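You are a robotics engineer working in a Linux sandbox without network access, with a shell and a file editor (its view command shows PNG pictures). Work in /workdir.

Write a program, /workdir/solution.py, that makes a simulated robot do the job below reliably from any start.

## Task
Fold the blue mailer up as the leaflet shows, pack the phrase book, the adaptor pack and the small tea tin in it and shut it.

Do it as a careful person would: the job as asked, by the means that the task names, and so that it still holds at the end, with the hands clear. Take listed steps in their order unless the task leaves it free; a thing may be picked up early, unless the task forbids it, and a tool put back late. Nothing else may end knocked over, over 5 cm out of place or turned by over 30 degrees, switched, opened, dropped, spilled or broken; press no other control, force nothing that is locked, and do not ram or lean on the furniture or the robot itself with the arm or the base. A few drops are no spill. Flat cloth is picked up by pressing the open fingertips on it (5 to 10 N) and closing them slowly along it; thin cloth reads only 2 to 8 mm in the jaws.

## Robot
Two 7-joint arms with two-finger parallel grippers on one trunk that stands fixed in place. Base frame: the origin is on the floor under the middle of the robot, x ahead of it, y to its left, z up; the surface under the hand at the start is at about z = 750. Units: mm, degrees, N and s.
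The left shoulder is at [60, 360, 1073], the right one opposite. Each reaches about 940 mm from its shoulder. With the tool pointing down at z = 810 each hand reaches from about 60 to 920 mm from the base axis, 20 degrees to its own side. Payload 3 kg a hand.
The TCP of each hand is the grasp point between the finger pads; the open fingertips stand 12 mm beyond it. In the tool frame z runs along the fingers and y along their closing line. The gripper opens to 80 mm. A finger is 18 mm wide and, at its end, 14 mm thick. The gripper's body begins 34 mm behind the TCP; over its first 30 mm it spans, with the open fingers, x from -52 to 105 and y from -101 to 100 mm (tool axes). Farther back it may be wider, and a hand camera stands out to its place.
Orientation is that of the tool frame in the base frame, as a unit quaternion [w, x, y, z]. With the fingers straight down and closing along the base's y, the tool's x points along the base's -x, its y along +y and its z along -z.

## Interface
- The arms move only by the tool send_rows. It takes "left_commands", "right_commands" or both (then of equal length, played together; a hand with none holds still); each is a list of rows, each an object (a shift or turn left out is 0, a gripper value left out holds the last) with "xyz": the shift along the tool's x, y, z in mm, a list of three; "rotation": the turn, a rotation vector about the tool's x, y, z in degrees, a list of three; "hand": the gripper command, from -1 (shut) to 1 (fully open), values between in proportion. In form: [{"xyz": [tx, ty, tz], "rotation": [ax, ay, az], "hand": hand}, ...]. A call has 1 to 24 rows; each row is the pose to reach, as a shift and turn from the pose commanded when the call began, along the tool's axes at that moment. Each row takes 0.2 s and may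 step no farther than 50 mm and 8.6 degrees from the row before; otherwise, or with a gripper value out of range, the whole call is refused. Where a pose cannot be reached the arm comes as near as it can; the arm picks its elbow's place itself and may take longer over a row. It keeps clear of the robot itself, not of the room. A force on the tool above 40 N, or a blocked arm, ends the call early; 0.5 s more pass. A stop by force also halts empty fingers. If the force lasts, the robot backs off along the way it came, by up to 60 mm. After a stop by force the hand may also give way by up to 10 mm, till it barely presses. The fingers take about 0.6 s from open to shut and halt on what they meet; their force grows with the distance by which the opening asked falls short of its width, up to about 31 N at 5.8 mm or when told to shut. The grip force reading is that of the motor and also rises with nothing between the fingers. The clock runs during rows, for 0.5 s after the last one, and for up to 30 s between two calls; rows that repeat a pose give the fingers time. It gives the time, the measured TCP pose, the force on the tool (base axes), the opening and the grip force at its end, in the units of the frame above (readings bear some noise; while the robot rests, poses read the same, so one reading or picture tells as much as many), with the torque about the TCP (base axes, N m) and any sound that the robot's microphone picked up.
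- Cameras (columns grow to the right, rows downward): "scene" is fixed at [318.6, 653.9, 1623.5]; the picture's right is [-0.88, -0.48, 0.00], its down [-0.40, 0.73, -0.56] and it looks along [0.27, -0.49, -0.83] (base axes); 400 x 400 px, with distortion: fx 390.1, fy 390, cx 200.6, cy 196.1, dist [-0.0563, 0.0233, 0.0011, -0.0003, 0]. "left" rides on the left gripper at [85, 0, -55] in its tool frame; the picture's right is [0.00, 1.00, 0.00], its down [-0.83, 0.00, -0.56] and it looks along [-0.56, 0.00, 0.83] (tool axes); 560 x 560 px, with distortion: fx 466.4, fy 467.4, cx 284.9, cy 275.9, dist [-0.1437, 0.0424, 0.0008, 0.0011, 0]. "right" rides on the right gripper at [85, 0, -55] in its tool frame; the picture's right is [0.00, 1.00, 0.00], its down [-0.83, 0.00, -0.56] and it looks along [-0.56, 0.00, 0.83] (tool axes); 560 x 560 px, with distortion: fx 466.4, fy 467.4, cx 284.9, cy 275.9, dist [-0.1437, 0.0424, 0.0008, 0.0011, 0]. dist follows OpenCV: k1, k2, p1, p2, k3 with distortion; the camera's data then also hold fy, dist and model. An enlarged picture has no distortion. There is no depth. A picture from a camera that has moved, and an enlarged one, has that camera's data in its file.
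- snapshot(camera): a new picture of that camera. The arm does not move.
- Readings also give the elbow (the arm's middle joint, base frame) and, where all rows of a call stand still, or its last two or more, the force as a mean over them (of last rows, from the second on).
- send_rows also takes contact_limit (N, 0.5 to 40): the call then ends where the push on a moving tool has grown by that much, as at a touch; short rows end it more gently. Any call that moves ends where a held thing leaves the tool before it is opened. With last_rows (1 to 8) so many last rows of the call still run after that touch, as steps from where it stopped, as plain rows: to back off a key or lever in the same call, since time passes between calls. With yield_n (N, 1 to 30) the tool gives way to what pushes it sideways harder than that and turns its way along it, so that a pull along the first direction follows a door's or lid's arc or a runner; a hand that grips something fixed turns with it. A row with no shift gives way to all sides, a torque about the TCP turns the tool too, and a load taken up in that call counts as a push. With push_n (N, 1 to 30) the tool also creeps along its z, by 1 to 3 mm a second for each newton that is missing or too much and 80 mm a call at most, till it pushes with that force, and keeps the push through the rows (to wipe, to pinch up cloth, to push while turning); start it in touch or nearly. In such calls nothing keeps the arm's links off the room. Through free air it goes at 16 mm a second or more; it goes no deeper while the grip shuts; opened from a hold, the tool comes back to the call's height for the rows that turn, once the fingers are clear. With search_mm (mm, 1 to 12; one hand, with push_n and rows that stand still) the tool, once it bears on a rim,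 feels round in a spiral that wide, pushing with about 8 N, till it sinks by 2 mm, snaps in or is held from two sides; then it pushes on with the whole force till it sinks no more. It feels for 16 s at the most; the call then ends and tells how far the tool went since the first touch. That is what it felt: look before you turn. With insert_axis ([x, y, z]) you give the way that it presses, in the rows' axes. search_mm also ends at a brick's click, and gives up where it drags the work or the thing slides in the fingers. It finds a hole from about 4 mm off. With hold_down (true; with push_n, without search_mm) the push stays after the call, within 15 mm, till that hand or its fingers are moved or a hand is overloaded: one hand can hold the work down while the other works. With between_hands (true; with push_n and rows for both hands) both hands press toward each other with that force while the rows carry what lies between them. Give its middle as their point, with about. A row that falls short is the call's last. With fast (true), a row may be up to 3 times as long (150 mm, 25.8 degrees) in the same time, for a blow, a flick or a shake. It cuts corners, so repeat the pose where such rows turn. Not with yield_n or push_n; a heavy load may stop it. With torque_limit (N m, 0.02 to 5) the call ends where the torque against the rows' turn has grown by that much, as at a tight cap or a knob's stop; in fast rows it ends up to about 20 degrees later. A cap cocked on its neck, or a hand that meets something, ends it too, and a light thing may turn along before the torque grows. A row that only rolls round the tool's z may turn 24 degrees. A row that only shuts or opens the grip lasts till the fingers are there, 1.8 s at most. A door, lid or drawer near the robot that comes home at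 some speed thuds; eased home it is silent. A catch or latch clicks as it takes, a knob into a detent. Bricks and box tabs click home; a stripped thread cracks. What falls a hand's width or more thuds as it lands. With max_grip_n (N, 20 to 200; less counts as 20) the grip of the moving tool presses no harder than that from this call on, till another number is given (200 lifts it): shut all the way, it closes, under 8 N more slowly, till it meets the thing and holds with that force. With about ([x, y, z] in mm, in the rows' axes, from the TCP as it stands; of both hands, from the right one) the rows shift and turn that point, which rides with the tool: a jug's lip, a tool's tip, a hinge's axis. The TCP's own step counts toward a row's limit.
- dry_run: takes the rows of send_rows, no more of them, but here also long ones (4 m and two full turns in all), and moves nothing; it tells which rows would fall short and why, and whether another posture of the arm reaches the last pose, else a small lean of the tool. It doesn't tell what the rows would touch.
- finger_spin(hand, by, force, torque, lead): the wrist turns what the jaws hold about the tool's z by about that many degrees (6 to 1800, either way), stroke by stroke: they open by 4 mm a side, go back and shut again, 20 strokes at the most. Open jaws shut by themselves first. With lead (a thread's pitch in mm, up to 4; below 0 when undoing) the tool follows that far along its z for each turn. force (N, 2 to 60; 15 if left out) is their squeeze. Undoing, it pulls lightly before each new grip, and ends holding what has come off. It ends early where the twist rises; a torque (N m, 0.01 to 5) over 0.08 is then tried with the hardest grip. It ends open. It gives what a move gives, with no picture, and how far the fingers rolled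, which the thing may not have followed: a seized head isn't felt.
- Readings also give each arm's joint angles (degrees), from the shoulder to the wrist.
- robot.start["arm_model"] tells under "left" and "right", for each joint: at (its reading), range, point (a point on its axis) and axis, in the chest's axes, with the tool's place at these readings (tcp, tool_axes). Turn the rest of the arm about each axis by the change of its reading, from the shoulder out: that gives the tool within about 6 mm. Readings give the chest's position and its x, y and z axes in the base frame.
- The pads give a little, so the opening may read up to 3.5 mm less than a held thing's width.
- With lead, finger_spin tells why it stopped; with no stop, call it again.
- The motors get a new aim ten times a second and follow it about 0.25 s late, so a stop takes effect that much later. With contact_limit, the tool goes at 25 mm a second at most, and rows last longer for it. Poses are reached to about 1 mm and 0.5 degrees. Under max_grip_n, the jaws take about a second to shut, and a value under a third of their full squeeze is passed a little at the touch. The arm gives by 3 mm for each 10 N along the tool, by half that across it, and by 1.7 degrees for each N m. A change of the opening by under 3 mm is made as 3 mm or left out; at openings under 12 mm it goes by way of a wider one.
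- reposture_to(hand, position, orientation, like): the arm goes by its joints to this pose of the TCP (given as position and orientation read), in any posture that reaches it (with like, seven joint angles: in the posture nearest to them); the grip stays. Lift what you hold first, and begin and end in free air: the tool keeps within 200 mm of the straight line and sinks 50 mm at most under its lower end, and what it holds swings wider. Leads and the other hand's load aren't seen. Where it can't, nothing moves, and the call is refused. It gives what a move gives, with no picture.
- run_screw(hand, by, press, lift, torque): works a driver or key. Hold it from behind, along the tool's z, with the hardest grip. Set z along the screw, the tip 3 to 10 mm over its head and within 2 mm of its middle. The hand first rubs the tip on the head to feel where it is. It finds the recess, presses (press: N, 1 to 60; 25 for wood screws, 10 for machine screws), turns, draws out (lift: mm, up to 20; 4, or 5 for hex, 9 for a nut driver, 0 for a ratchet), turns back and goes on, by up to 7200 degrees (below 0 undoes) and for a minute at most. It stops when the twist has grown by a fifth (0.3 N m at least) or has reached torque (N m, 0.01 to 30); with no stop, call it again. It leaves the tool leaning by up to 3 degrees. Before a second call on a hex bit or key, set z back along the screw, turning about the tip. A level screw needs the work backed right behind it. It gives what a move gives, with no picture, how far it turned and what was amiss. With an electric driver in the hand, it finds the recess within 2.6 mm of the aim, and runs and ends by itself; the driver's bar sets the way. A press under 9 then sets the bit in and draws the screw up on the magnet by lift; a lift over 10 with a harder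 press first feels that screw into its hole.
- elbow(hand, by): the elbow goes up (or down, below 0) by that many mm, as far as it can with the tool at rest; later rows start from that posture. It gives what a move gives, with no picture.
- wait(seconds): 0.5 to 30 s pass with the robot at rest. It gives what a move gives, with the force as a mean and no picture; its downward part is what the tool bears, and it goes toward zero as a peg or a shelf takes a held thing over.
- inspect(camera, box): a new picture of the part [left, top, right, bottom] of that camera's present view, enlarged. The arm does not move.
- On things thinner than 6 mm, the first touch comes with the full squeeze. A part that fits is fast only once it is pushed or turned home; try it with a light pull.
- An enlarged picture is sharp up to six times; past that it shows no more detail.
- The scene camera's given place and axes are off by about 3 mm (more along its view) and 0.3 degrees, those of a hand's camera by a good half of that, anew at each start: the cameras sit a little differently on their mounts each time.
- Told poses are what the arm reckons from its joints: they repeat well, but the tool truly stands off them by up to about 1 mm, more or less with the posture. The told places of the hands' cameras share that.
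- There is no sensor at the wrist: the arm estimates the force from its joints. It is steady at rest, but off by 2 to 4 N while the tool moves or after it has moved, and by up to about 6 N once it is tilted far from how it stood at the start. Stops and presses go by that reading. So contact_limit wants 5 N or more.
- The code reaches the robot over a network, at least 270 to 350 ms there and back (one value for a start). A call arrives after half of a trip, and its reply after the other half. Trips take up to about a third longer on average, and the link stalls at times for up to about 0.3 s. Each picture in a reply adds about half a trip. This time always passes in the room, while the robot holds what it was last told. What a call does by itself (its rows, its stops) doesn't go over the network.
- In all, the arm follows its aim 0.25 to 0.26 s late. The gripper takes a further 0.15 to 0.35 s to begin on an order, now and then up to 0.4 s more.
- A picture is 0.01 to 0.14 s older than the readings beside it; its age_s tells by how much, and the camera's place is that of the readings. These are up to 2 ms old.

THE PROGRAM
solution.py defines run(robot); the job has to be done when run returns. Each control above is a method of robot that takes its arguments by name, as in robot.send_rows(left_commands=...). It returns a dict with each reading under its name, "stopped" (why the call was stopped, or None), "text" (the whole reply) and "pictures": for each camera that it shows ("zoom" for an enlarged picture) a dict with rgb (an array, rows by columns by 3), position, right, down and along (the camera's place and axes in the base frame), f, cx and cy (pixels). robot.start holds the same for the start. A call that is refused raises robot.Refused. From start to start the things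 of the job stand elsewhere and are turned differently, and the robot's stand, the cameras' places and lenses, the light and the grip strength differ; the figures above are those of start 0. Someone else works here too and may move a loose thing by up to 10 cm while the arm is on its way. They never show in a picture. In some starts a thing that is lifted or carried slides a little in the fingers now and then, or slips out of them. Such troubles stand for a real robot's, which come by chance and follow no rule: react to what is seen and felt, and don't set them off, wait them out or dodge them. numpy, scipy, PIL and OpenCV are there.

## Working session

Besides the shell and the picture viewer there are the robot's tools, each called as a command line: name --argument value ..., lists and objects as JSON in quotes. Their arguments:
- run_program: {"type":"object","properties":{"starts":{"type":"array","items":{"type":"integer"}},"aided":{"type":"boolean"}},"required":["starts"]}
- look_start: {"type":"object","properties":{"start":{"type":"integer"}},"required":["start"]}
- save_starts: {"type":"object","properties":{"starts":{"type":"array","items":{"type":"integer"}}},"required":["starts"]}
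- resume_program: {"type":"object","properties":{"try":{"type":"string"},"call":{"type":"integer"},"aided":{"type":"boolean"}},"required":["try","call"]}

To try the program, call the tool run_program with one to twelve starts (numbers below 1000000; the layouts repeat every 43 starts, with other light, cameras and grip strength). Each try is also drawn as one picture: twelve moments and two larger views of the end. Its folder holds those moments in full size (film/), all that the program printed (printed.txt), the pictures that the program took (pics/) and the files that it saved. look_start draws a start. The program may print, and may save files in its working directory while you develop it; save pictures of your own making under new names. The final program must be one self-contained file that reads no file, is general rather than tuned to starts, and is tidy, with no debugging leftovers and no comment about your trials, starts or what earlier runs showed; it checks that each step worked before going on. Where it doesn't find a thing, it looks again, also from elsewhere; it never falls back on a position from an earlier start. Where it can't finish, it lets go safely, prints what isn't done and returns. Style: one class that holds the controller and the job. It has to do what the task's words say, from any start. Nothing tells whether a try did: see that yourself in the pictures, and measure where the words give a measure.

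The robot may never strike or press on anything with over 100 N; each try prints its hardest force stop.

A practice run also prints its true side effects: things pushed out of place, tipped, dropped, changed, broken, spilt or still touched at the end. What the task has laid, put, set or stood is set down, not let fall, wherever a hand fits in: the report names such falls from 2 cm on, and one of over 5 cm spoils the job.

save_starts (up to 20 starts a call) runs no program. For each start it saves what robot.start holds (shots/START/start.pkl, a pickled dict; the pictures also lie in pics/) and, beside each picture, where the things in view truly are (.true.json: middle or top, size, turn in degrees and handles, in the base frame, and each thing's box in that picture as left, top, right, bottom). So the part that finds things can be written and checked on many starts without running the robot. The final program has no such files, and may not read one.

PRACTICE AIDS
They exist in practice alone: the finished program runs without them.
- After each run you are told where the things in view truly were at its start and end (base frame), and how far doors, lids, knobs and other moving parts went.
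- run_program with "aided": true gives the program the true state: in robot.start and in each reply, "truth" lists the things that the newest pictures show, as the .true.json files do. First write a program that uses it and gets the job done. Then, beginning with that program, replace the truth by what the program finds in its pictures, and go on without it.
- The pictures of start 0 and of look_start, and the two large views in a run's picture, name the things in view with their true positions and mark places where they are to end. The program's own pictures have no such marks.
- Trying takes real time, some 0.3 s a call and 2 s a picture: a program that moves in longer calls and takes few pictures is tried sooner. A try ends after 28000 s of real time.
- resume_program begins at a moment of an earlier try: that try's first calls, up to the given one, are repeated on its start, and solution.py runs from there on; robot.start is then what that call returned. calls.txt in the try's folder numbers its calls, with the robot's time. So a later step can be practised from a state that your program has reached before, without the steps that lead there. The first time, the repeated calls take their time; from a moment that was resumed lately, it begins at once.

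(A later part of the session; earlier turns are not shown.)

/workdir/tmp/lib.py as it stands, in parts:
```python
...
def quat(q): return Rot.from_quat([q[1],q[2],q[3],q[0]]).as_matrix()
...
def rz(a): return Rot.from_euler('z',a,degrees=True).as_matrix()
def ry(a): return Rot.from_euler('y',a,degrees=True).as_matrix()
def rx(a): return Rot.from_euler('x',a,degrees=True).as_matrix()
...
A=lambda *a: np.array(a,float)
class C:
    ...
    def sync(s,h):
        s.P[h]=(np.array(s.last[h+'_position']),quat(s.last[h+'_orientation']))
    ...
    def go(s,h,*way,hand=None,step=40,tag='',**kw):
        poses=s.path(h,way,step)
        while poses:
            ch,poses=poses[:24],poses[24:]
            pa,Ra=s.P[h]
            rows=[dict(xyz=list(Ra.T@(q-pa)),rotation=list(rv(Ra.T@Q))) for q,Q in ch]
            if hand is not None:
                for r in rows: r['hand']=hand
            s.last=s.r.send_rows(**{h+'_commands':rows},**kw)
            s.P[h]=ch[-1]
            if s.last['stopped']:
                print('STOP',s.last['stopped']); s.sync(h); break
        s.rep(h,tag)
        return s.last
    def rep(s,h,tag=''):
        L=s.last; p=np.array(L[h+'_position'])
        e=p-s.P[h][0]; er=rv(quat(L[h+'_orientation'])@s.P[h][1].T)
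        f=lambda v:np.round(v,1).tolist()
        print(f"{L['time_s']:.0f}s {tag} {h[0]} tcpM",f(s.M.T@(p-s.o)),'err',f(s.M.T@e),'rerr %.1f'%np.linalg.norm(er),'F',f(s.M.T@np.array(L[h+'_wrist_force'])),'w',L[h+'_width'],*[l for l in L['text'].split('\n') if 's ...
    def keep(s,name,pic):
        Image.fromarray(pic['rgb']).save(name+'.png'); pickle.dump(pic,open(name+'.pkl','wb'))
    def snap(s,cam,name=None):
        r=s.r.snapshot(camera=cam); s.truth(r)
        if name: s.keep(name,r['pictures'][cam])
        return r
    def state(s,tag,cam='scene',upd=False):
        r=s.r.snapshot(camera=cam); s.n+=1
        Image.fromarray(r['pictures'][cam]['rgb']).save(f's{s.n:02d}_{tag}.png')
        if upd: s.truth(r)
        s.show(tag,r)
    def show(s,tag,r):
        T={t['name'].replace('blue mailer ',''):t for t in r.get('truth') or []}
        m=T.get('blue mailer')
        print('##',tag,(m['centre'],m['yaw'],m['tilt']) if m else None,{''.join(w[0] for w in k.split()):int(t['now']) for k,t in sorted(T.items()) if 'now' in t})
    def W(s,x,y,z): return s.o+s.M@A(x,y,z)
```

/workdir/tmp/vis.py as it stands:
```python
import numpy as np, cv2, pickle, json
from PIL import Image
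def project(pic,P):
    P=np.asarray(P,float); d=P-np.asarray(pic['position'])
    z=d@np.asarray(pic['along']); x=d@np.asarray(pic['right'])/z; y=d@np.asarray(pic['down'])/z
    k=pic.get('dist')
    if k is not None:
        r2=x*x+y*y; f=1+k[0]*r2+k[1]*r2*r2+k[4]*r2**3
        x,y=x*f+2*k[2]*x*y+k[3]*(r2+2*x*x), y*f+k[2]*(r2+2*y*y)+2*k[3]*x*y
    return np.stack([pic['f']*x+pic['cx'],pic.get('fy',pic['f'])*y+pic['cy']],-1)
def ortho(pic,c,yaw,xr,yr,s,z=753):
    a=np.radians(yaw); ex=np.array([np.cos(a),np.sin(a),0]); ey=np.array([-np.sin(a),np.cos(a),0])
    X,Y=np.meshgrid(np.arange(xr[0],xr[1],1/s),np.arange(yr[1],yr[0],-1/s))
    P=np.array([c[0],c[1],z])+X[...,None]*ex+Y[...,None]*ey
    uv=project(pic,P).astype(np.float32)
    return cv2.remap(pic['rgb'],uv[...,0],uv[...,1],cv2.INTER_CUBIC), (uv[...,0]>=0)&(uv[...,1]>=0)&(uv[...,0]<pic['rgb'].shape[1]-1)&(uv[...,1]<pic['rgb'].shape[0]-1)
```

View /workdir/tmp/m.png

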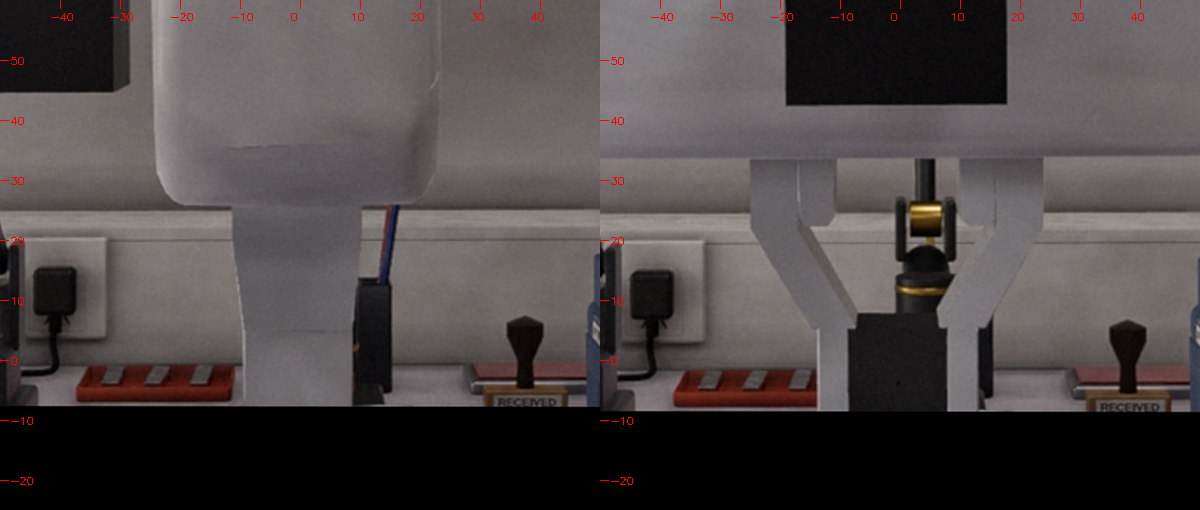

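```bash
cd /workdir
cat >> tmp/lib.py <<'E'
    def tool(s,cam,lean=0,side=0):
        """orientation in mailer frame: cam = azimuth of camera side; lean>0 leans toward the camera"""
        return s.M@rz(cam)@ry(lean)@rx(side)@np.diag([1.,-1,-1])
    def at(s,x,y,z,R,pt=(0,0,12)):
        return (s.W(x,y,z)-R@A(*pt),R)
E
cat > tmp/e.py <<'E'
def run(robot):
    c=C(robot)
    Rr=c.tool(0,15); Rl=c.tool(-90)
    c.go('left',c.at(-80,-135,150,Rl),hand=-1)
    c.go('right',c.at(80,-20,150,Rr,(9,0,12)),c.at(80,-20,15,Rr,(9,0,12)),hand=-1)
    c.go('right',c.at(80,-20,-2,Rr,(9,0,12)),step=4,tag='hold')
    F=(-9,0,12)
    c.go('left',c.at(-80,-122,10,Rl,F))
    c.go('left',c.at(-80,-122,-1,Rl,F),step=3,tag='down')
    c.go('left',c.at(-80,-122,0.3,Rl,F),step=3,tag='skim')
    for y in (-116,-114,-113,-112):
        c.go('left',c.at(-80,y,0.3,Rl,F),step=3,tag='in')
    c.state('edge')
    def arc(a,r=55.5): return c.at(-80,-56.5-r*np.cos(np.radians(a)),0.3+r*np.sin(np.radians(a)),Rl,F)
    c.go('left',*[arc(a) for a in range(2,21,2)],tag='a20'); c.state('a20')
    c.go('left',*[arc(a) for a in range(23,45,3)],tag='a44'); c.state('a44')
    c.go('left',c.at(-80,-125,40,Rl,F),step=5); c.state('rel')
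    c.go('left',c.at(-80,-125,3,Rl,F)); c.state('rel')
E
cat tmp/lib.py tmp/e.py > solution.py
```

```text
(no output)
```

run_program --starts '[19]' --aided true

```text
start 19: the program ran to its end; ended at 29 s after 19 calls; force stops 0; side effects: gift box is still touched; picture: runs/005_start19/film.png
truly, at the start (base frame, mm): blue mailer middle [539.0, 175.0, 751.0], turned -90.0 degrees; phrase book middle [656.0, -284.0, 762.0], turned 160.0 degrees; blue mailer inside top [543.0, 175.0, 753.0], turned -90.0 degrees; adaptor pack middle [693.0, -196.0, 763.0], turned 153.0 degrees; small tea tin middle [724.0, -120.0, 762.0], turned 157.0 degrees; blue mailer left outer wall middle [539.0, 298.0, 751.0], turned to -0.0 degrees (shut 90.0, open 0.0); blue mailer left wall top middle [538.0, 330.0, 751.0], turned to 0.0 degrees (shut 90.0, open 0.0); blue mailer left front ear middle [454.0, 290.0, 751.0], turned to -0.0 degrees (shut 90.0, open 0.0); blue mailer left back ear middle [623.0, 291.0, 751.0], turned to 0.0 degrees (shut 90.0, open 0.0); blue mailer left inner wall middle [538.0, 362.0, 751.0], turned to 0.0 degrees (shut 90.0, open 0.0); blue mailer front wall middle [454.0, 175.0, 751.0], turned to 0.0 degrees (shut 90.0, open 0.0); gift tray middle [686.0, -212.0, 754.0], turned 157.0 degrees; blue mailer back wall middle [625.0, 176.0, 751.0], turned to -0.0 degrees (shut 90.0, open 0.0); blue mailer left lid wing middle [709.0, 280.0, 751.0], turned to 0.0 degrees (shut 90.0, open 0.0); blue mailer lid middle [709.0, 176.0, 751.0], turned to -0.0 degrees (shut 90.0, open 0.0); blue mailer right outer wall middle [540.0, 53.0, 751.0], turned to -0.0 degrees (shut 90.0, open 0.0)
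truly, at the end (base frame, mm): blue mailer middle [541.0, 176.0, 751.0], turned -90.0 degrees; phrase book middle [656.0, -284.0, 762.0], turned 160.0 degrees; blue mailer inside top [545.0, 176.0, 753.0], turned -90.0 degrees; adaptor pack middle [693.0, -196.0, 763.0], turned 153.0 degrees; small tea tin middle [724.0, -120.0, 762.0], turned 157.0 degrees; blue mailer right outer wall middle [541.0, 53.0, 752.0], turned to 0.0 degrees (shut 90.0, open 0.0); blue mailer left front ear middle [457.0, 291.0, 752.0], turned to 0.0 degrees (shut 90.0, open 0.0); blue mailer right front ear middle [456.0, 61.0, 752.0], turned to 0.0 degrees (shut 90.0, open 0.0); blue mailer right wall top middle [541.0, 21.0, 752.0], turned to -0.0 degrees (shut 90.0, open 0.0); blue mailer front wall middle [456.0, 176.0, 752.0], turned to 0.3 degrees (shut 90.0, open 0.0); blue mailer right back ear middle [625.0, 61.0, 752.0], turned to 0.0 degrees (shut 90.0, open 0.0); blue mailer right inner wall middle [541.0, -11.0, 752.0], turned to -0.0 degrees (shut 90.0, open 0.0); blue mailer back wall middle [626.0, 176.0, 751.0], turned to -0.0 degrees (shut 90.0, open 0.0); blue mailer left outer wall middle [541.0, 298.0, 752.0], turned to 0.0 degrees (shut 90.0, open 0.0); blue mailer left wall top middle [541.0, 331.0, 752.0], turned to 0.0 degrees (shut 90.0, open 0.0); blue mailer left inner wall middle [541.0, 363.0, 752.0], turned to -0.0 degrees (shut 90.0, open 0.0)
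truly, parts that move: blue mailer left outer wall turns from 90 (shut) to 0 (open) degrees: -0 at the start, -0 to -0 on the way, 0 at the end; blue mailer left wall top turns from 90 (shut) to 0 (open) degrees: 0 at the start, 0 to 0 on the way, 0 at the end; blue mailer left front ear turns from 90 (shut) to 0 (open) degrees: -0 at the start, -0 to -0 on the way, 0 at the end; blue mailer left back ear turns from 90 (shut) to 0 (open) degrees: 0 at the start, 0 to 0 on the way, 0 at the end; blue mailer left inner wall turns from 90 (shut) to 0 (open) degrees: 0 at the start, 0 to 0 on the way, -0 at the end; blue mailer front wall turns from 90 (shut) to 0 (open) degrees: 0 at the start, 0 to 0.3 on the way, 0.3 at the end; blue mailer back wall turns from 90 (shut) to 0 (open) degrees: -0 at the start, -0 to -0 on the way, -0 at the end; blue mailer left lid wing turns from 90 (shut) to 0 (open) degrees: 0 at the start, 0 to 0 on the way, 0 at the end
2s  l tcpM [-80.7, -135.3, 162.3] err [-0.7, -0.3, 0.3] rerr 0.0 F [0.0, 0.3, 0.4] w 0.0
6s  r tcpM [74.0, -19.8, 28.9] err [-0.4, 0.2, -0.0] rerr 0.2 F [-0.7, 0.3, -0.8] w 0.0
8s hold r tcpM [73.9, -19.6, 16.8] err [-0.5, 0.4, 4.9] rerr 0.2 F [1.9, -2.2, 10.2] w 0.0
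10s  l tcpM [-80.1, -131.7, 22.3] err [-0.1, -0.7, 0.3] rerr 0.2 F [-0.0, -2.1, -0.9] w 0.0
11s down l tcpM [-80.6, -131.1, 12.3] err [-0.6, -0.1, 1.3] rerr 0.1 F [-2.5, -3.0, 2.7] w 0.0
12s skim l tcpM [-80.5, -131.3, 12.3] err [-0.5, -0.3, 0.0] rerr 0.1 F [-1.5, -1.6, -0.5] w 0.0
14s in l tcpM [-80.1, -125.4, 12.3] err [-0.1, -0.4, 0.0] rerr 0.1 F [-1.8, -2.2, -1.4] w 0.0
15s in l tcpM [-80.1, -123.4, 12.7] err [-0.1, -0.4, 0.4] rerr 0.1 F [-1.8, -2.5, -1.2] w 0.0
16s in l tcpM [-79.9, -123.0, 12.7] err [0.1, -1.0, 0.4] rerr 0.1 F [-1.8, -3.4, -1.5] w 0.0
17s in l tcpM [-80.5, -121.6, 12.9] err [-0.5, -0.6, 0.6] rerr 0.1 F [-2.0, -3.9, -1.3] w 0.0
## edge ([541.0, 176.0, 751.0], -90.0, 0) {'bw': 0, 'fw': 0, 'lfe': 0, 'liw': 0, 'low': 0, 'lwt': 0, 'rbe': 0, 'rfe': 0, 'riw': 0, 'row': 0, 'rwt': 0}
20s a20 l tcpM [-80.4, -117.5, 31.3] err [-0.4, 0.2, 0.0] rerr 0.1 F [-1.1, -1.4, -3.2] w 0.0
## a20 ([541.0, 176.0, 751.0], -90.0, 0) {'bw': 0, 'fw': 0, 'lfe': 0, 'liw': 0, 'low': 0, 'lwt': 0, 'rbe': 0, 'rfe': 0, 'riw': 0, 'row': 0, 'rwt': 0}
23s a44 l tcpM [-80.0, -105.3, 50.9] err [-0.0, 0.1, 0.0] rerr 0.1 F [-0.3, -3.1, -0.9] w 0.0
## a44 ([541.0, 176.0, 751.0], -90.0, 0) {'bw': 0, 'fw': 0, 'lfe': 0, 'liw': 0, 'low': 0, 'lwt': 0, 'rbe': 0, 'rfe': 0, 'riw': 0, 'row': 0, 'rwt': 0}
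26s  l tcpM [-80.1, -134.5, 52.0] err [-0.1, -0.5, 0.0] rerr 0.1 F [0.5, -0.3, -0.8] w 0.0
## rel ([541.0, 176.0, 751.0], -90.0, 0) {'bw': 0, 'fw': 0, 'lfe': 0, 'liw': 0, 'low': 0, 'lwt': 0, 'rbe': 0, 'rfe': 0, 'riw': 0, 'row': 0, 'rwt': 0}
28s  l tcpM [-81.0, -134.1, 15.2] err [-1.0, -0.1, 0.2] rerr 0.1 F [0.2, -2.8, -0.2] w 0.0
## rel ([541.0, 176.0, 751.0], -90.0, 0) {'bw': 0, 'fw': 0, 'lfe': 0, 'liw': 0, 'low': 0, 'lwt': 0, 'rbe': 0, 'rfe': 0, 'riw': 0, 'row': 0, 'rwt': 0}
```

```bash
cd /workdir; python3 - <<'E'
s=open('tmp/lib.py').read()
s=s.replace("""    def keep(s""","""        T={t['name'].replace('blue mailer ',''):t for t in L.get('truth') or []}
        m=T.get('blue mailer')
        print('   ',*((np.round(s.M.T@(np.array(m['centre'])-s.o)).astype(int).tolist(),m['yaw'],m['tilt']) if m else ()),' '.join(f"{''.join(w[0] for w in k.split())}={t['now']:.0f}" for k,t in sorted(T.items()) if abs(t.get('now',0))>.5))
    def keep(s""",1)
s=s.replace("""'short' in l])""","""'short' in l],end='')""")
s=s.replace("""print('##',tag,(m['centre'],m['yaw'],m['tilt']) if m else None,{''.join(w[0] for w in k.split()):int(t['now']) for k,t in sorted(T.items()) if 'now' in t})""",
"""print('##',tag,*((np.round(s.M.T@(np.array(m['centre'])-s.o)).astype(int).tolist(),m['yaw'],m['tilt']) if m else ()),' '.join(f"{''.join(w[0] for w in k.split())}={t['now']:.0f}" for k,t in sorted(T.items()) if 'now' in t))""")
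s=s.replace("""f=lambda v:np.round(v,1).tolist()""","""f=lambda v:','.join('%.1f'%x for x in v)""")
s=s.replace("'tcpM',f(s.M.T@(p-s.o))","'tip',f(s.M.T@(p+12*quat(L[h+'_orientation'])[:,2]-s.o))")
open('tmp/lib.py','w').write(s)
E
cat > tmp/e.py <<'E'
def run(robot):
    c=C(robot)
    Rr=c.tool(0,15); Rl=c.tool(-90)
    c.go('left',c.at(-80,-135,150,Rl),hand=-1)
    c.go('right',c.at(80,-20,150,Rr,(9,0,12)),c.at(80,-20,15,Rr,(9,0,12)),hand=-1)
    c.go('right',c.at(80,-20,-7,Rr,(9,0,12)),step=4,tag='hold')
    F=(-9,0,12)
    c.go('left',c.at(-80,-122,10,Rl,F))
    c.go('left',c.at(-80,-122,-0.3,Rl,F),step=3,tag='down')
    c.state('down')
    for y in (-115,-113,-111,-109):
        c.go('left',c.at(-80,y,-0.3,Rl,F),step=3,tag='in')
    c.rep('right')
    def arc(a,r=52.5): return c.at(-80,-56.5-r*np.cos(np.radians(a)),0.3+r*np.sin(np.radians(a)),Rl,F)
    for a in (2,4,8,12,20,30,44):
        c.go('left',arc(a),step=1,tag='a%d'%a)
    c.state('a44')
    c.go('left',c.at(-80,-125,40,Rl,F),step=5)
    c.go('left',c.at(-80,-125,3,Rl,F))
E
cat tmp/lib.py tmp/e.py > solution.py
```

```text
(no output)
```

run_program --starts '[19]' --aided true

```text
start 19: the program ran to its end; ended at 37 s after 20 calls; force stops 3, the hardest at 41 N; side effects: gift box is still touched; picture: runs/006_start19/film.png
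truly, at the start (base frame, mm): blue mailer middle [539.0, 175.0, 751.0], turned -90.0 degrees; phrase book middle [656.0, -284.0, 762.0], turned 160.0 degrees; blue mailer inside top [543.0, 175.0, 753.0], turned -90.0 degrees; adaptor pack middle [693.0, -196.0, 763.0], turned 153.0 degrees; small tea tin middle [724.0, -120.0, 762.0], turned 157.0 degrees; blue mailer left outer wall middle [539.0, 298.0, 751.0], turned to -0.0 degrees (shut 90.0, open 0.0); blue mailer left wall top middle [538.0, 330.0, 751.0], turned to 0.0 degrees (shut 90.0, open 0.0); blue mailer left front ear middle [454.0, 290.0, 751.0], turned to -0.0 degrees (shut 90.0, open 0.0); blue mailer left back ear middle [623.0, 291.0, 751.0], turned to 0.0 degrees (shut 90.0, open 0.0); blue mailer left inner wall middle [538.0, 362.0, 751.0], turned to 0.0 degrees (shut 90.0, open 0.0); blue mailer front wall middle [454.0, 175.0, 751.0], turned to 0.0 degrees (shut 90.0, open 0.0); gift tray middle [686.0, -212.0, 754.0], turned 157.0 degrees; blue mailer back wall middle [625.0, 176.0, 751.0], turned to -0.0 degrees (shut 90.0, open 0.0); blue mailer left lid wing middle [709.0, 280.0, 751.0], turned to 0.0 degrees (shut 90.0, open 0.0); blue mailer lid middle [709.0, 176.0, 751.0], turned to -0.0 degrees (shut 90.0, open 0.0); blue mailer right outer wall middle [540.0, 53.0, 751.0], turned to -0.0 degrees (shut 90.0, open 0.0)
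truly, at the end (base frame, mm): blue mailer middle [546.0, 176.0, 752.0], turned -90.0 degrees; phrase book middle [656.0, -284.0, 762.0], turned 160.0 degrees; blue mailer inside top [550.0, 176.0, 753.0], turned -90.0 degrees; adaptor pack middle [693.0, -196.0, 763.0], turned 153.0 degrees; small tea tin middle [724.0, -120.0, 762.0], turned 157.0 degrees; blue mailer right outer wall middle [545.0, 54.0, 752.0], turned to 0.0 degrees (shut 90.0, open 0.0); blue mailer left front ear middle [462.0, 291.0, 752.0], turned to 0.0 degrees (shut 90.0, open 0.0); blue mailer right front ear middle [461.0, 62.0, 752.0], turned to 0.0 degrees (shut 90.0, open 0.0); blue mailer right wall top middle [545.0, 21.0, 752.0], turned to -0.0 degrees (shut 90.0, open 0.0); blue mailer front wall middle [460.0, 176.0, 752.0], turned to 0.0 degrees (shut 90.0, open 0.0); blue mailer right inner wall middle [545.0, -11.0, 752.0], turned to -0.0 degrees (shut 90.0, open 0.0); blue mailer right back ear middle [629.0, 61.0, 752.0], turned to 0.0 degrees (shut 90.0, open 0.0); blue mailer back wall middle [631.0, 176.0, 752.0], turned to -0.0 degrees (shut 90.0, open 0.0); blue mailer left outer wall middle [546.0, 299.0, 752.0], turned to 0.0 degrees (shut 90.0, open 0.0); blue mailer left wall top middle [546.0, 331.0, 752.0], turned to -0.0 degrees (shut 90.0, open 0.0); blue mailer left inner wall middle [546.0, 363.0, 752.0], turned to -0.0 degrees (shut 90.0, open 0.0)
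truly, parts that move: blue mailer left outer wall turns from 90 (shut) to 0 (open) degrees: -0 at the start, -0 to -0 on the way, 0 at the end; blue mailer left wall top turns from 90 (shut) to 0 (open) degrees: 0 at the start, 0 to 0 on the way, -0 at the end; blue mailer left front ear turns from 90 (shut) to 0 (open) degrees: -0 at the start, -0 to -0 on the way, 0 at the end; blue mailer left back ear turns from 90 (shut) to 0 (open) degrees: 0 at the start, 0 to 0 on the way, 0 at the end; blue mailer left inner wall turns from 90 (shut) to 0 (open) degrees: 0 at the start, 0 to 0 on the way, -0 at the end; blue mailer front wall turns from 90 (shut) to 0 (open) degrees: 0 at the start, 0 to 0 on the way, 0 at the end; blue mailer back wall turns from 90 (shut) to 0 (open) degrees: -0 at the start, -0 to -0 on the way, -0 at the end; blue mailer left lid wing turns from 90 (shut) to 0 (open) degrees: 0 at the start, 0 to 0 on the way, 0 at the end
.1,0.3 rerr 0.2 F -0.9,0.3,-0.8 w 0.0    [0, 0, 1] -90.0 0 
8s hold r tcpM 73.2,-19.1,16.6 err -1.2,0.9,9.7 rerr 0.3 F 4.6,-5.4,20.8 w 0.0    [-1, 1, 1] -90.0 0 
10s  l tcpM -80.4,-131.5,22.9 err -0.4,-0.5,0.9 rerr 0.1 F -0.3,-1.3,-0.7 w 0.0    [-1, 2, 1] -90.0 0 
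11s down l tcpM -80.3,-131.7,12.5 err -0.3,-0.7,0.8 rerr 0.1 F -1.3,0.0,-0.2 w 0.0    [-1, 2, 1] -90.0 0 
## down [-1, 2, 1] -90.0 0 bw=-0 fw=0 lfe=0 liw=0 low=0 lwt=0 rbe=0 rfe=0 riw=-0 row=0 rwt=-0
STOP stopped in row 3 (left hand): the force on the tool passed its limit at 40 N (the readings are from after the stop); the commanded pose is now the measured one
14s in l tcpM -80.9,-125.8,13.4 err 0.0,0.0,0.0 rerr 0.0 F -1.0,-0.5,0.2 w 9.8    [-1, 2, 1] -90.0 0 
STOP stopped in row 2 (left hand): the force on the tool passed its limit at 41 N (the readings are from after the stop); the commanded pose is now the measured one
15s in l tcpM -79.8,-122.4,12.3 err 0.0,0.0,0.0 rerr 0.0 F -1.5,-1.4,0.1 w 0.0    [-1, 2, 2] -90.0 0 
STOP stopped in row 1 (left hand): the force on the tool passed its limit at 40 N (the readings are from after the stop); the commanded pose is now the measured one
17s in l tcpM -80.0,-121.3,12.4 err 0.0,0.0,0.0 rerr 0.0 F -1.3,-0.1,0.0 w 0.0    [-1, 3, 2] -90.0 0 
18s in l tcpM -79.8,-117.8,12.3 err 0.2,0.2,0.6 rerr 0.1 F -0.9,-3.0,3.3 w 0.0    [0, 5, 2] -90.0 0 
18s  r tcpM 73.1,-18.8,17.0 err -1.3,1.2,10.1 rerr 0.3 F 0.0,1.1,0.8 w 0.0    [0, 5, 2] -90.0 0 
20s a2 l tcpM -79.7,-117.7,14.4 err 0.3,0.3,0.3 rerr 0.1 F -1.1,-1.0,-0.8 w 0.0    [0, 6, 2] -90.0 0 
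21s a4 l tcpM -79.7,-117.7,15.9 err 0.3,0.2,-0.1 rerr 0.1 F -1.0,-0.9,-0.7 w 0.0    [-1, 6, 2] -90.0 0 
23s a8 l tcpM -79.5,-117.5,19.0 err 0.5,-0.0,-0.6 rerr 0.1 F -1.1,-1.1,-0.9 w 0.0    [-1, 6, 2] -90.0 0 
24s a12 l tcpM -80.1,-116.2,22.7 err -0.1,0.7,-0.5 rerr 0.1 F -0.7,-0.8,-1.1 w 0.0    [-1, 6, 2] -90.0 0 
27s a20 l tcpM -80.4,-115.2,29.7 err -0.4,-0.4,-0.6 rerr 0.1 F -0.6,-0.8,-2.0 w 0.0    [-1, 6, 2] -90.0 0 
30s a30 l tcpM -80.3,-110.5,38.1 err -0.3,0.5,-0.4 rerr 0.1 F 0.3,-1.7,-2.4 w 0.0    [-1, 6, 2] -90.0 0 
33s a44 l tcpM -80.5,-103.2,48.4 err -0.5,0.1,-0.4 rerr 0.1 F -0.0,-1.2,-2.6 w 0.0    [-1, 6, 2] -90.0 0 
## a44 [-1, 6, 2] -90.0 0 bw=-0 fw=0 lfe=0 liw=-0 low=0 lwt=-0 rbe=0 rfe=0 riw=-0 row=0 rwt=-0
36s  l tcpM -80.3,-134.1,51.9 err -0.3,-0.1,-0.1 rerr 0.0 F -0.7,1.3,-2.2 w 0.0    [-1, 6, 2] -90.0 0 
37s  l tcpM -80.0,-133.8,14.5 err -0.0,0.2,-0.5 rerr 0.1 F -0.9,-0.7,-0.6 w 0.0    [-1, 7, 2] -90.0 0
```

```bash
cd /workdir; python3 - <<'E'
s=open('tmp/lib.py').read()
a=s.index("    def rep(s"); b=s.index("    def keep(s")
s=s[:a]+'''    def rep(s,h,tag=''):
        L=s.last; f=lambda v:','.join('%.1f'%x for x in v); g=lambda v:','.join('%.0f'%x for x in v)
        o='right' if h=='left' else 'left'
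        p=np.array(L[h+'_position']); R=quat(L[h+'_orientation'])
        e=p-s.P[h][0]
        T={t['name'].replace('blue mailer ',''):t for t in L.get('truth') or []}
        m=T.get('blue mailer')
        print(f"{L['time_s']:.0f} {tag} {h[0]}",f(s.M.T@(p+12*R[:,2]-s.o)),'e',f(s.M.T@e),'F',g(s.M.T@np.array(L[h+'_wrist_force'])),'w%.0f'%L[h+'_width'],'oF',g(s.M.T@np.array(L[o+'_wrist_force'])),*[l for l in L['text'].split('\\n') if 'sound' in l or 'short' in l or 'heard' in l],
          '|',*((g(s.M.T@(np.array(m['centre'])-s.o)),'%.0f'%m['yaw'],m['tilt']) if m else ()),' '.join(f"{''.join(w[0] for w in k.split())}={t['now']:.0f}" for k,t in sorted(T.items()) if abs(t.get('now',0))>.5))
    def press(s,h,n,rows=3,hold=True):
        s.last=s.r.send_rows(**{h+'_commands':[{}]*rows},push_n=n,hold_down=hold); s.sync(h); s.rep(h,'press')
    def wait(s,h,t=.5,tag='wait'):
        s.last=s.r.wait(seconds=t); s.rep(h,tag)
'''+s[b:]
s=s.replace("print('STOP',s.last['stopped'])","print('STOP',s.last['stopped'][:90])")
open('tmp/lib.py','w').write(s)
E
cat > tmp/e.py <<'E'
def run(robot):
    c=C(robot)
    Rr=c.tool(0,15); Rl=c.tool(-90)
    c.go('left',c.at(-80,-135,150,Rl),hand=-1)
    c.go('right',c.at(80,-20,150,Rr,(9,0,12)),c.at(80,-20,15,Rr,(9,0,12)),hand=-1)
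    c.go('right',c.at(80,-20,3,Rr,(9,0,12)),step=4,tag='hold')
    c.press('right',15,8)
    print(c.last['text'][:300])
    c.wait('right',2)
    F=(-9,0,12)
    c.go('left',c.at(-80,-122,10,Rl,F))
    c.go('left',c.at(-80,-122,-0.3,Rl,F),step=3,tag='down')
    c.state('down')
    for y in (-115,-113,-112,-111,-110):
        c.go('left',c.at(-80,y,-0.3,Rl,F),step=3,tag='in')
    def arc(a,r=53.5): return c.at(-80,-56.5-r*np.cos(np.radians(a)),0.3+r*np.sin(np.radians(a)),Rl,F)
    for a in (2,4,8,12,20,30,44):
        c.go('left',arc(a),step=1,tag='a%d'%a)
    c.go('left',c.at(-80,-125,40,Rl,F),step=5)
    c.go('left',c.at(-80,-125,3,Rl,F))
E
cat tmp/lib.py tmp/e.py > solution.py
```

```text
(no output)
```

run_program --starts '[19]' --aided true

```text
start 19: the program ran to its end; ended at 42 s after 22 calls; force stops 2, the hardest at 40 N; side effects: gift box is still touched; picture: runs/007_start19/film.png
truly, at the start (base frame, mm): blue mailer middle [539.0, 175.0, 751.0], turned -90.0 degrees; phrase book middle [656.0, -284.0, 762.0], turned 160.0 degrees; blue mailer inside top [543.0, 175.0, 753.0], turned -90.0 degrees; adaptor pack middle [693.0, -196.0, 763.0], turned 153.0 degrees; small tea tin middle [724.0, -120.0, 762.0], turned 157.0 degrees; blue mailer left outer wall middle [539.0, 298.0, 751.0], turned to -0.0 degrees (shut 90.0, open 0.0); blue mailer left wall top middle [538.0, 330.0, 751.0], turned to 0.0 degrees (shut 90.0, open 0.0); blue mailer left front ear middle [454.0, 290.0, 751.0], turned to -0.0 degrees (shut 90.0, open 0.0); blue mailer left back ear middle [623.0, 291.0, 751.0], turned to 0.0 degrees (shut 90.0, open 0.0); blue mailer left inner wall middle [538.0, 362.0, 751.0], turned to 0.0 degrees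 (shut 90.0, open 0.0); blue mailer front wall middle [454.0, 175.0, 751.0], turned to 0.0 degrees (shut 90.0, open 0.0); gift tray middle [686.0, -212.0, 754.0], turned 157.0 degrees; blue mailer back wall middle [625.0, 176.0, 751.0], turned to -0.0 degrees (shut 90.0, open 0.0); blue mailer left lid wing middle [709.0, 280.0, 751.0], turned to 0.0 degrees (shut 90.0, open 0.0); blue mailer lid middle [709.0, 176.0, 751.0], turned to -0.0 degrees (shut 90.0, open 0.0); blue mailer right outer wall middle [540.0, 53.0, 751.0], turned to -0.0 degrees (shut 90.0, open 0.0)
truly, at the end (base frame, mm): blue mailer middle [543.0, 177.0, 752.0], turned -90.0 degrees; phrase book middle [656.0, -284.0, 762.0], turned 160.0 degrees; blue mailer inside top [547.0, 177.0, 753.0], turned -90.0 degrees; adaptor pack middle [693.0, -196.0, 763.0], turned 153.0 degrees; small tea tin middle [724.0, -120.0, 762.0], turned 157.0 degrees; blue mailer right outer wall middle [543.0, 54.0, 752.0], turned to 0.0 degrees (shut 90.0, open 0.0); blue mailer left front ear middle [460.0, 292.0, 752.0], turned to 0.0 degrees (shut 90.0, open 0.0); blue mailer right front ear middle [459.0, 62.0, 752.0], turned to 0.0 degrees (shut 90.0, open 0.0); blue mailer right wall top middle [543.0, 22.0, 752.0], turned to -0.0 degrees (shut 90.0, open 0.0); blue mailer front wall middle [458.0, 177.0, 752.0], turned to 0.0 degrees (shut 90.0, open 0.0); blue mailer right back ear middle [627.0, 61.0, 752.0], turned to 0.0 degrees (shut 90.0, open 0.0); blue mailer right inner wall middle [542.0, -10.0, 752.0], turned to -0.0 degrees (shut 90.0, open 0.0); blue mailer back wall middle [629.0, 176.0, 752.0], turned to -0.0 degrees (shut 90.0, open 0.0); blue mailer left outer wall middle [544.0, 299.0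, 752.0], turned to 0.0 degrees (shut 90.0, open 0.0); blue mailer left wall top middle [544.0, 332.0, 752.0], turned to -0.0 degrees (shut 90.0, open 0.0); blue mailer left inner wall middle [544.0, 363.0, 752.0], turned to -0.0 degrees (shut 90.0, open 0.0)
truly, parts that move: blue mailer left outer wall turns from 90 (shut) to 0 (open) degrees: -0 at the start, -0 to -0 on the way, 0 at the end; blue mailer left wall top turns from 90 (shut) to 0 (open) degrees: 0 at the start, 0 to 0 on the way, -0 at the end; blue mailer left front ear turns from 90 (shut) to 0 (open) degrees: -0 at the start, -0 to -0 on the way, 0 at the end; blue mailer left back ear turns from 90 (shut) to 0 (open) degrees: 0 at the start, 0 to 0 on the way, 0 at the end; blue mailer left inner wall turns from 90 (shut) to 0 (open) degrees: 0 at the start, 0 to 0 on the way, -0 at the end; blue mailer front wall turns from 90 (shut) to 0 (open) degrees: 0 at the start, 0 to 0 on the way, 0 at the end; blue mailer back wall turns from 90 (shut) to 0 (open) degrees: -0 at the start, -0 to -0 on the way, -0 at the end; blue mailer left lid wing turns from 90 (shut) to 0 (open) degrees: 0 at the start, 0 to 0 on the way, 0 at the end
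2  l -80.7,-135.3,150.3 e -0.7,-0.3,0.3 F 0,0,0 w0 oF 0,0,0 | 0,0,1 -90 0 
6  r 70.9,-19.8,17.3 e -0.4,0.2,-0.0 F -1,0,-1 w0 oF 0,-0,0 | 0,0,1 -90 0 
7 hold r 71.0,-19.8,5.3 e -0.3,0.2,-0.0 F -0,0,2 w0 oF 0,0,-0 | 0,0,1 -90 0 
10 press r 69.7,-19.3,5.0 e 0.0,0.0,0.0 F 4,-1,14 w0 oF 0,0,0 | -2,1,1 -90 0 
time_s: 9.9
left_position: [403.9, 255.4, 912.7]
left_orientation: [-0.001, 0.0, 1.0, 0.0]
left_wrist_force: [0.3, -0.3, 0.0]
left_mean force: [0.27, -0.31, 0.03]
left_moment: [0.02, 0.13, -0.25]
left_width: 0.0
left_grasp_force: 27.8
left_joint angles: [9.9, -15.4, 7.8, 162.8, 3.9, 32.6, 14.1]
left
13 wait r 69.7,-19.3,5.0 e 0.0,0.0,0.0 F 4,-1,14 w0 oF 0,0,0 | -2,1,1 -90 0 
15  l -80.0,-131.5,9.8 e -0.0,-0.5,-0.2 F -1,-2,0 w0 oF 3,-1,13 | -2,1,1 -90 0 
16 down l -80.4,-131.1,0.2 e -0.4,-0.1,0.5 F -0,-1,1 w0 oF 3,-1,14 | -2,1,1 -90 0 
## down [-2, 1, 1] -90.0 0 bw=-0 fw=0 lfe=0 liw=-0 low=0 lwt=0 rbe=0 rfe=0 riw=-0 row=0 rwt=-0
18 in l -80.5,-124.3,0.3 e -0.5,-0.3,0.6 F 0,-5,2 w0 oF 4,-1,13 | -2,1,1 -90 0 
STOP stopped in row 1 (left hand): the force on the tool passed its limit at 40 N (the readings
20 in l -80.3,-122.4,0.3 e 0.0,0.0,0.0 F -0,-2,-1 w10 oF 1,1,1 | -2,1,2 -90 0 
21 in l -80.2,-122.3,0.3 e -0.2,-1.3,0.6 F 0,-6,2 w0 oF 1,0,2 | -2,1,1 -90 0 
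STOP stopped in row 1 (left hand): the force on the tool passed its limit at 40 N (the readings
22 in l -79.8,-120.4,0.4 e 0.0,0.0,0.0 F -1,-2,-1 w0 oF 1,1,1 | -1,3,2 -90 0 
24 in l -80.2,-119.5,0.3 e -0.2,-0.5,0.6 F -0,-4,2 w0 oF 1,1,1 | -1,4,2 -90 0 
25 a2 l -80.2,-119.2,2.3 e -0.2,-0.2,0.1 F 0,-2,-2 w0 oF 1,1,1 | -1,4,2 -90 0 
26 a4 l -80.3,-118.5,3.9 e -0.3,0.4,-0.1 F 0,-2,-2 w0 oF 1,1,1 | -1,4,2 -90 0 
28 a8 l -79.9,-118.4,7.4 e 0.1,0.1,-0.3 F 0,-2,-2 w0 oF 1,1,1 | -1,4,2 -90 0 
30 a12 l -80.4,-117.6,11.6 e -0.4,0.2,0.2 F -0,-2,-2 w0 oF 1,1,1 | -1,4,2 -90 0 
32 a20 l -80.4,-115.9,18.4 e -0.4,-0.1,-0.2 F -0,-0,-2 w0 oF 1,1,1 | -1,4,2 -90 0 
35 a30 l -79.9,-112.1,27.0 e 0.1,-0.3,-0.0 F -0,-1,-2 w0 oF 1,1,1 | -2,4,2 -90 0 
39 a44 l -80.0,-104.4,37.7 e -0.0,-0.4,0.2 F -0,-2,-2 w0 oF 1,1,1 | -2,4,2 -90 0 
41  l -80.0,-133.9,39.8 e -0.0,0.1,-0.2 F 0,1,-1 w0 oF 1,0,1 | -2,4,2 -90 0 
42  l -80.7,-134.8,3.0 e -0.7,-0.8,0.0 F -0,0,1 w0 oF 1,2,1 | -2,4,2 -90 0
```

```bash
cd /workdir
cat > tmp/e.py <<'E'
def run(robot):
    c=C(robot)
    Rr=c.tool(-90,-30); Rl=c.tool(-90)
    c.go('left',c.at(-200,-135,200,Rl),hand=-1)
    c.state('s')
    c.go('right',c.at(0,45,150,Rr,(-9,0,12)),c.at(0,45,15,Rr,(-9,0,12)),hand=1)
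    c.go('right',c.at(0,45,4,Rr,(-9,0,12)),step=4,tag='hold')
    c.press('right',18,8)
    F=(-9,0,12); X=-30
    c.go('left',c.at(-200,-135,60,Rl),c.at(X,-122,10,Rl,F))
    c.go('left',c.at(X,-122,0.8,Rl,F),step=3,tag='down')
    for y in (-115,-113,-112,-111,-110):
        c.go('left',c.at(X,y,0.8,Rl,F),step=3,tag='in')
    def arc(a,r=53.5): return c.at(X,-56.5-r*np.cos(np.radians(a)),0.8+r*np.sin(np.radians(a)),Rl,F)
    for a in (2,4,8,12,20,30,44):
        c.go('left',arc(a),step=1,tag='a%d'%a)
    c.go('left',c.at(X,-125,40,Rl,F),step=5)
    c.state('s')
E
cat tmp/lib.py tmp/e.py > solution.py
```

```text
(no output)
```

run_program --starts '[19]' --aided true

```text
start 19: the program ran to its end; ended at 39 s after 21 calls; force stops 0; side effects: none; picture: runs/008_start19/film.png
truly, at the start (base frame, mm): blue mailer middle [539.0, 175.0, 751.0], turned -90.0 degrees; phrase book middle [656.0, -284.0, 762.0], turned 160.0 degrees; blue mailer inside top [543.0, 175.0, 753.0], turned -90.0 degrees; adaptor pack middle [693.0, -196.0, 763.0], turned 153.0 degrees; small tea tin middle [724.0, -120.0, 762.0], turned 157.0 degrees; blue mailer left outer wall middle [539.0, 298.0, 751.0], turned to -0.0 degrees (shut 90.0, open 0.0); blue mailer left wall top middle [538.0, 330.0, 751.0], turned to 0.0 degrees (shut 90.0, open 0.0); blue mailer left front ear middle [454.0, 290.0, 751.0], turned to -0.0 degrees (shut 90.0, open 0.0); blue mailer left back ear middle [623.0, 291.0, 751.0], turned to 0.0 degrees (shut 90.0, open 0.0); blue mailer left inner wall middle [538.0, 362.0, 751.0], turned to 0.0 degrees (shut 90.0, open 0.0); blue mailer front wall middle [454.0, 175.0, 751.0], turned to 0.0 degrees (shut 90.0, open 0.0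); gift tray middle [686.0, -212.0, 754.0], turned 157.0 degrees; blue mailer back wall middle [625.0, 176.0, 751.0], turned to -0.0 degrees (shut 90.0, open 0.0); blue mailer left lid wing middle [709.0, 280.0, 751.0], turned to 0.0 degrees (shut 90.0, open 0.0); blue mailer lid middle [709.0, 176.0, 751.0], turned to -0.0 degrees (shut 90.0, open 0.0); blue mailer right outer wall middle [540.0, 53.0, 751.0], turned to -0.0 degrees (shut 90.0, open 0.0)
truly, at the end (base frame, mm): blue mailer middle [544.0, 175.0, 752.0], turned -90.0 degrees; phrase book middle [656.0, -284.0, 762.0], turned 160.0 degrees; blue mailer inside top [548.0, 175.0, 753.0], turned -90.0 degrees; adaptor pack middle [693.0, -196.0, 763.0], turned 153.0 degrees; small tea tin middle [724.0, -120.0, 762.0], turned 157.0 degrees; blue mailer front wall middle [458.0, 175.0, 752.0], turned to -0.0 degrees (shut 90.0, open 0.0); blue mailer left front ear middle [459.0, 290.0, 752.0], turned to 0.0 degrees (shut 90.0, open 0.0); blue mailer back wall middle [629.0, 175.0, 752.0], turned to -0.0 degrees (shut 90.0, open 0.0); blue mailer right outer wall middle [544.0, 53.0, 752.0], turned to 0.0 degrees (shut 90.0, open 0.0); blue mailer right back ear middle [628.0, 60.0, 752.0], turned to 0.0 degrees (shut 90.0, open 0.0); blue mailer right front ear middle [460.0, 60.0, 752.0], turned to 0.0 degrees (shut 90.0, open 0.0); blue mailer right wall top middle [544.0, 20.0, 752.0], turned to -0.0 degrees (shut 90.0, open 0.0); blue mailer left outer wall middle [543.0, 298.0, 752.0], turned to 0.0 degrees (shut 90.0, open 0.0); blue mailer right inner wall middle [544.0, -12.0, 752.0], turned to -0.0 degrees (shut 90.0, open 0.0); blue mailer left back ear middle [628.0, 290.0, 752.0], turned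 to 0.0 degrees (shut 90.0, open 0.0); blue mailer left wall top middle [543.0, 330.0, 752.0], turned to -0.0 degrees (shut 90.0, open 0.0)
truly, parts that move: blue mailer left outer wall turns from 90 (shut) to 0 (open) degrees: -0 at the start, -0 to -0 on the way, 0 at the end; blue mailer left wall top turns from 90 (shut) to 0 (open) degrees: 0 at the start, 0 to 0 on the way, -0 at the end; blue mailer left front ear turns from 90 (shut) to 0 (open) degrees: -0 at the start, -0 to -0 on the way, 0 at the end; blue mailer left back ear turns from 90 (shut) to 0 (open) degrees: 0 at the start, 0 to 0 on the way, 0 at the end; blue mailer left inner wall turns from 90 (shut) to 0 (open) degrees: 0 at the start, 0 to 0 on the way, 0 at the end; blue mailer front wall turns from 90 (shut) to 0 (open) degrees: 0 at the start, 0 to 0 on the way, -0 at the end; blue mailer back wall turns from 90 (shut) to 0 (open) degrees: -0 at the start, -0 to -0 on the way, -0 at the end; blue mailer left lid wing turns from 90 (shut) to 0 (open) degrees: 0 at the start, 0 to 0 on the way, 0 at the end
2  l -199.6,-135.3,199.5 e 0.4,-0.3,-0.5 F 1,0,0 w0 oF -1,0,0 | 0,0,1 -90 0 
## s [0, 0, 1] -90.0 0 bw=-0 fw=0 lbe=0 lfe=-0 liw=0 low=-0 lwt=0 rfe=-0 riw=0 rwt=0
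6  r 25.6,32.5,158.3 e 25.6,-5.0,139.0 F -1,0,-2 w80 oF -1,-2,-0 right hand out of reach, approached as far as the arm can: row 12 (row 12: the arm is stretched; short by 27.0 mm and 2.0 degrees) | 0,0,1 -90 0 
8 hold r 26.3,33.1,147.2 e 26.3,-4.4,138.9 F -1,1,-0 w80 oF -0,-2,-0 | 0,0,1 -90 0 
10 press r 25.7,10.7,104.5 e 0.0,0.0,0.0 F 1,1,-2 w80 oF -0,-2,-0 | 0,0,1 -90 0 
13  l -30.4,-130.7,10.1 e -0.3,0.3,0.1 F -2,-1,-1 w0 oF -0,0,0 | 0,0,1 -90 0 
15 down l -30.6,-130.9,0.9 e -0.6,0.1,0.1 F -1,-1,1 w0 oF -0,0,0 | 0,0,1 -90 0 
16 in l -31.0,-124.1,1.1 e -1.0,-0.1,0.3 F -1,-2,-0 w0 oF -0,0,0 | 0,0,1 -90 0 
17 in l -30.4,-121.9,1.1 e -0.4,0.1,0.3 F -1,-3,-0 w0 oF -0,0,0 | 0,1,2 -90 0 
18 in l -30.6,-121.0,1.1 e -0.6,0.0,0.3 F -1,-2,-0 w0 oF -0,0,0 | 0,2,2 -90 0 
20 in l -30.8,-120.1,1.1 e -0.8,-0.1,0.3 F -1,-2,-0 w0 oF -0,0,0 | 0,3,2 -90 0 
21 in l -30.3,-119.1,1.2 e -0.3,-0.1,0.4 F -1,-2,-0 w0 oF -0,0,0 | 0,4,2 -90 0 
22 a2 l -30.1,-119.0,2.6 e -0.1,-0.0,-0.1 F -1,-2,-1 w0 oF -0,0,0 | 0,5,2 -90 0 
24 a4 l -30.2,-118.8,4.5 e -0.2,0.1,-0.0 F -1,-2,-2 w0 oF -0,0,0 | 0,5,2 -90 0 
25 a8 l -30.0,-118.9,8.0 e -0.0,-0.4,-0.2 F 0,-2,-2 w0 oF -0,0,0 | 0,5,2 -90 0 
27 a12 l -30.6,-117.9,11.8 e -0.6,-0.1,-0.1 F 0,-2,-3 w0 oF -0,0,0 | 0,5,2 -90 0 
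30 a20 l -30.4,-115.9,19.1 e -0.4,-0.1,0.0 F 1,-2,-3 w0 oF 0,0,0 | 0,5,2 -90 0 
32 a30 l -29.7,-112.1,28.1 e 0.3,-0.3,0.6 F -1,-2,-2 w0 oF 0,0,0 | 0,5,2 -90 0 
36 a44 l -30.5,-104.0,37.9 e -0.5,-0.0,-0.1 F -0,-2,-3 w0 oF 0,0,0 | 0,5,2 -90 0 
38  l -30.6,-134.1,39.8 e -0.6,-0.1,-0.2 F 0,0,-2 w0 oF 0,0,0 | 0,5,2 -90 0 
## s [0, 5, 2] -90.0 0 bw=-0 fw=-0 lbe=0 lfe=0 low=0 lwt=-0 rbe=0 rfe=0 riw=-0 row=0 rwt=-0
```

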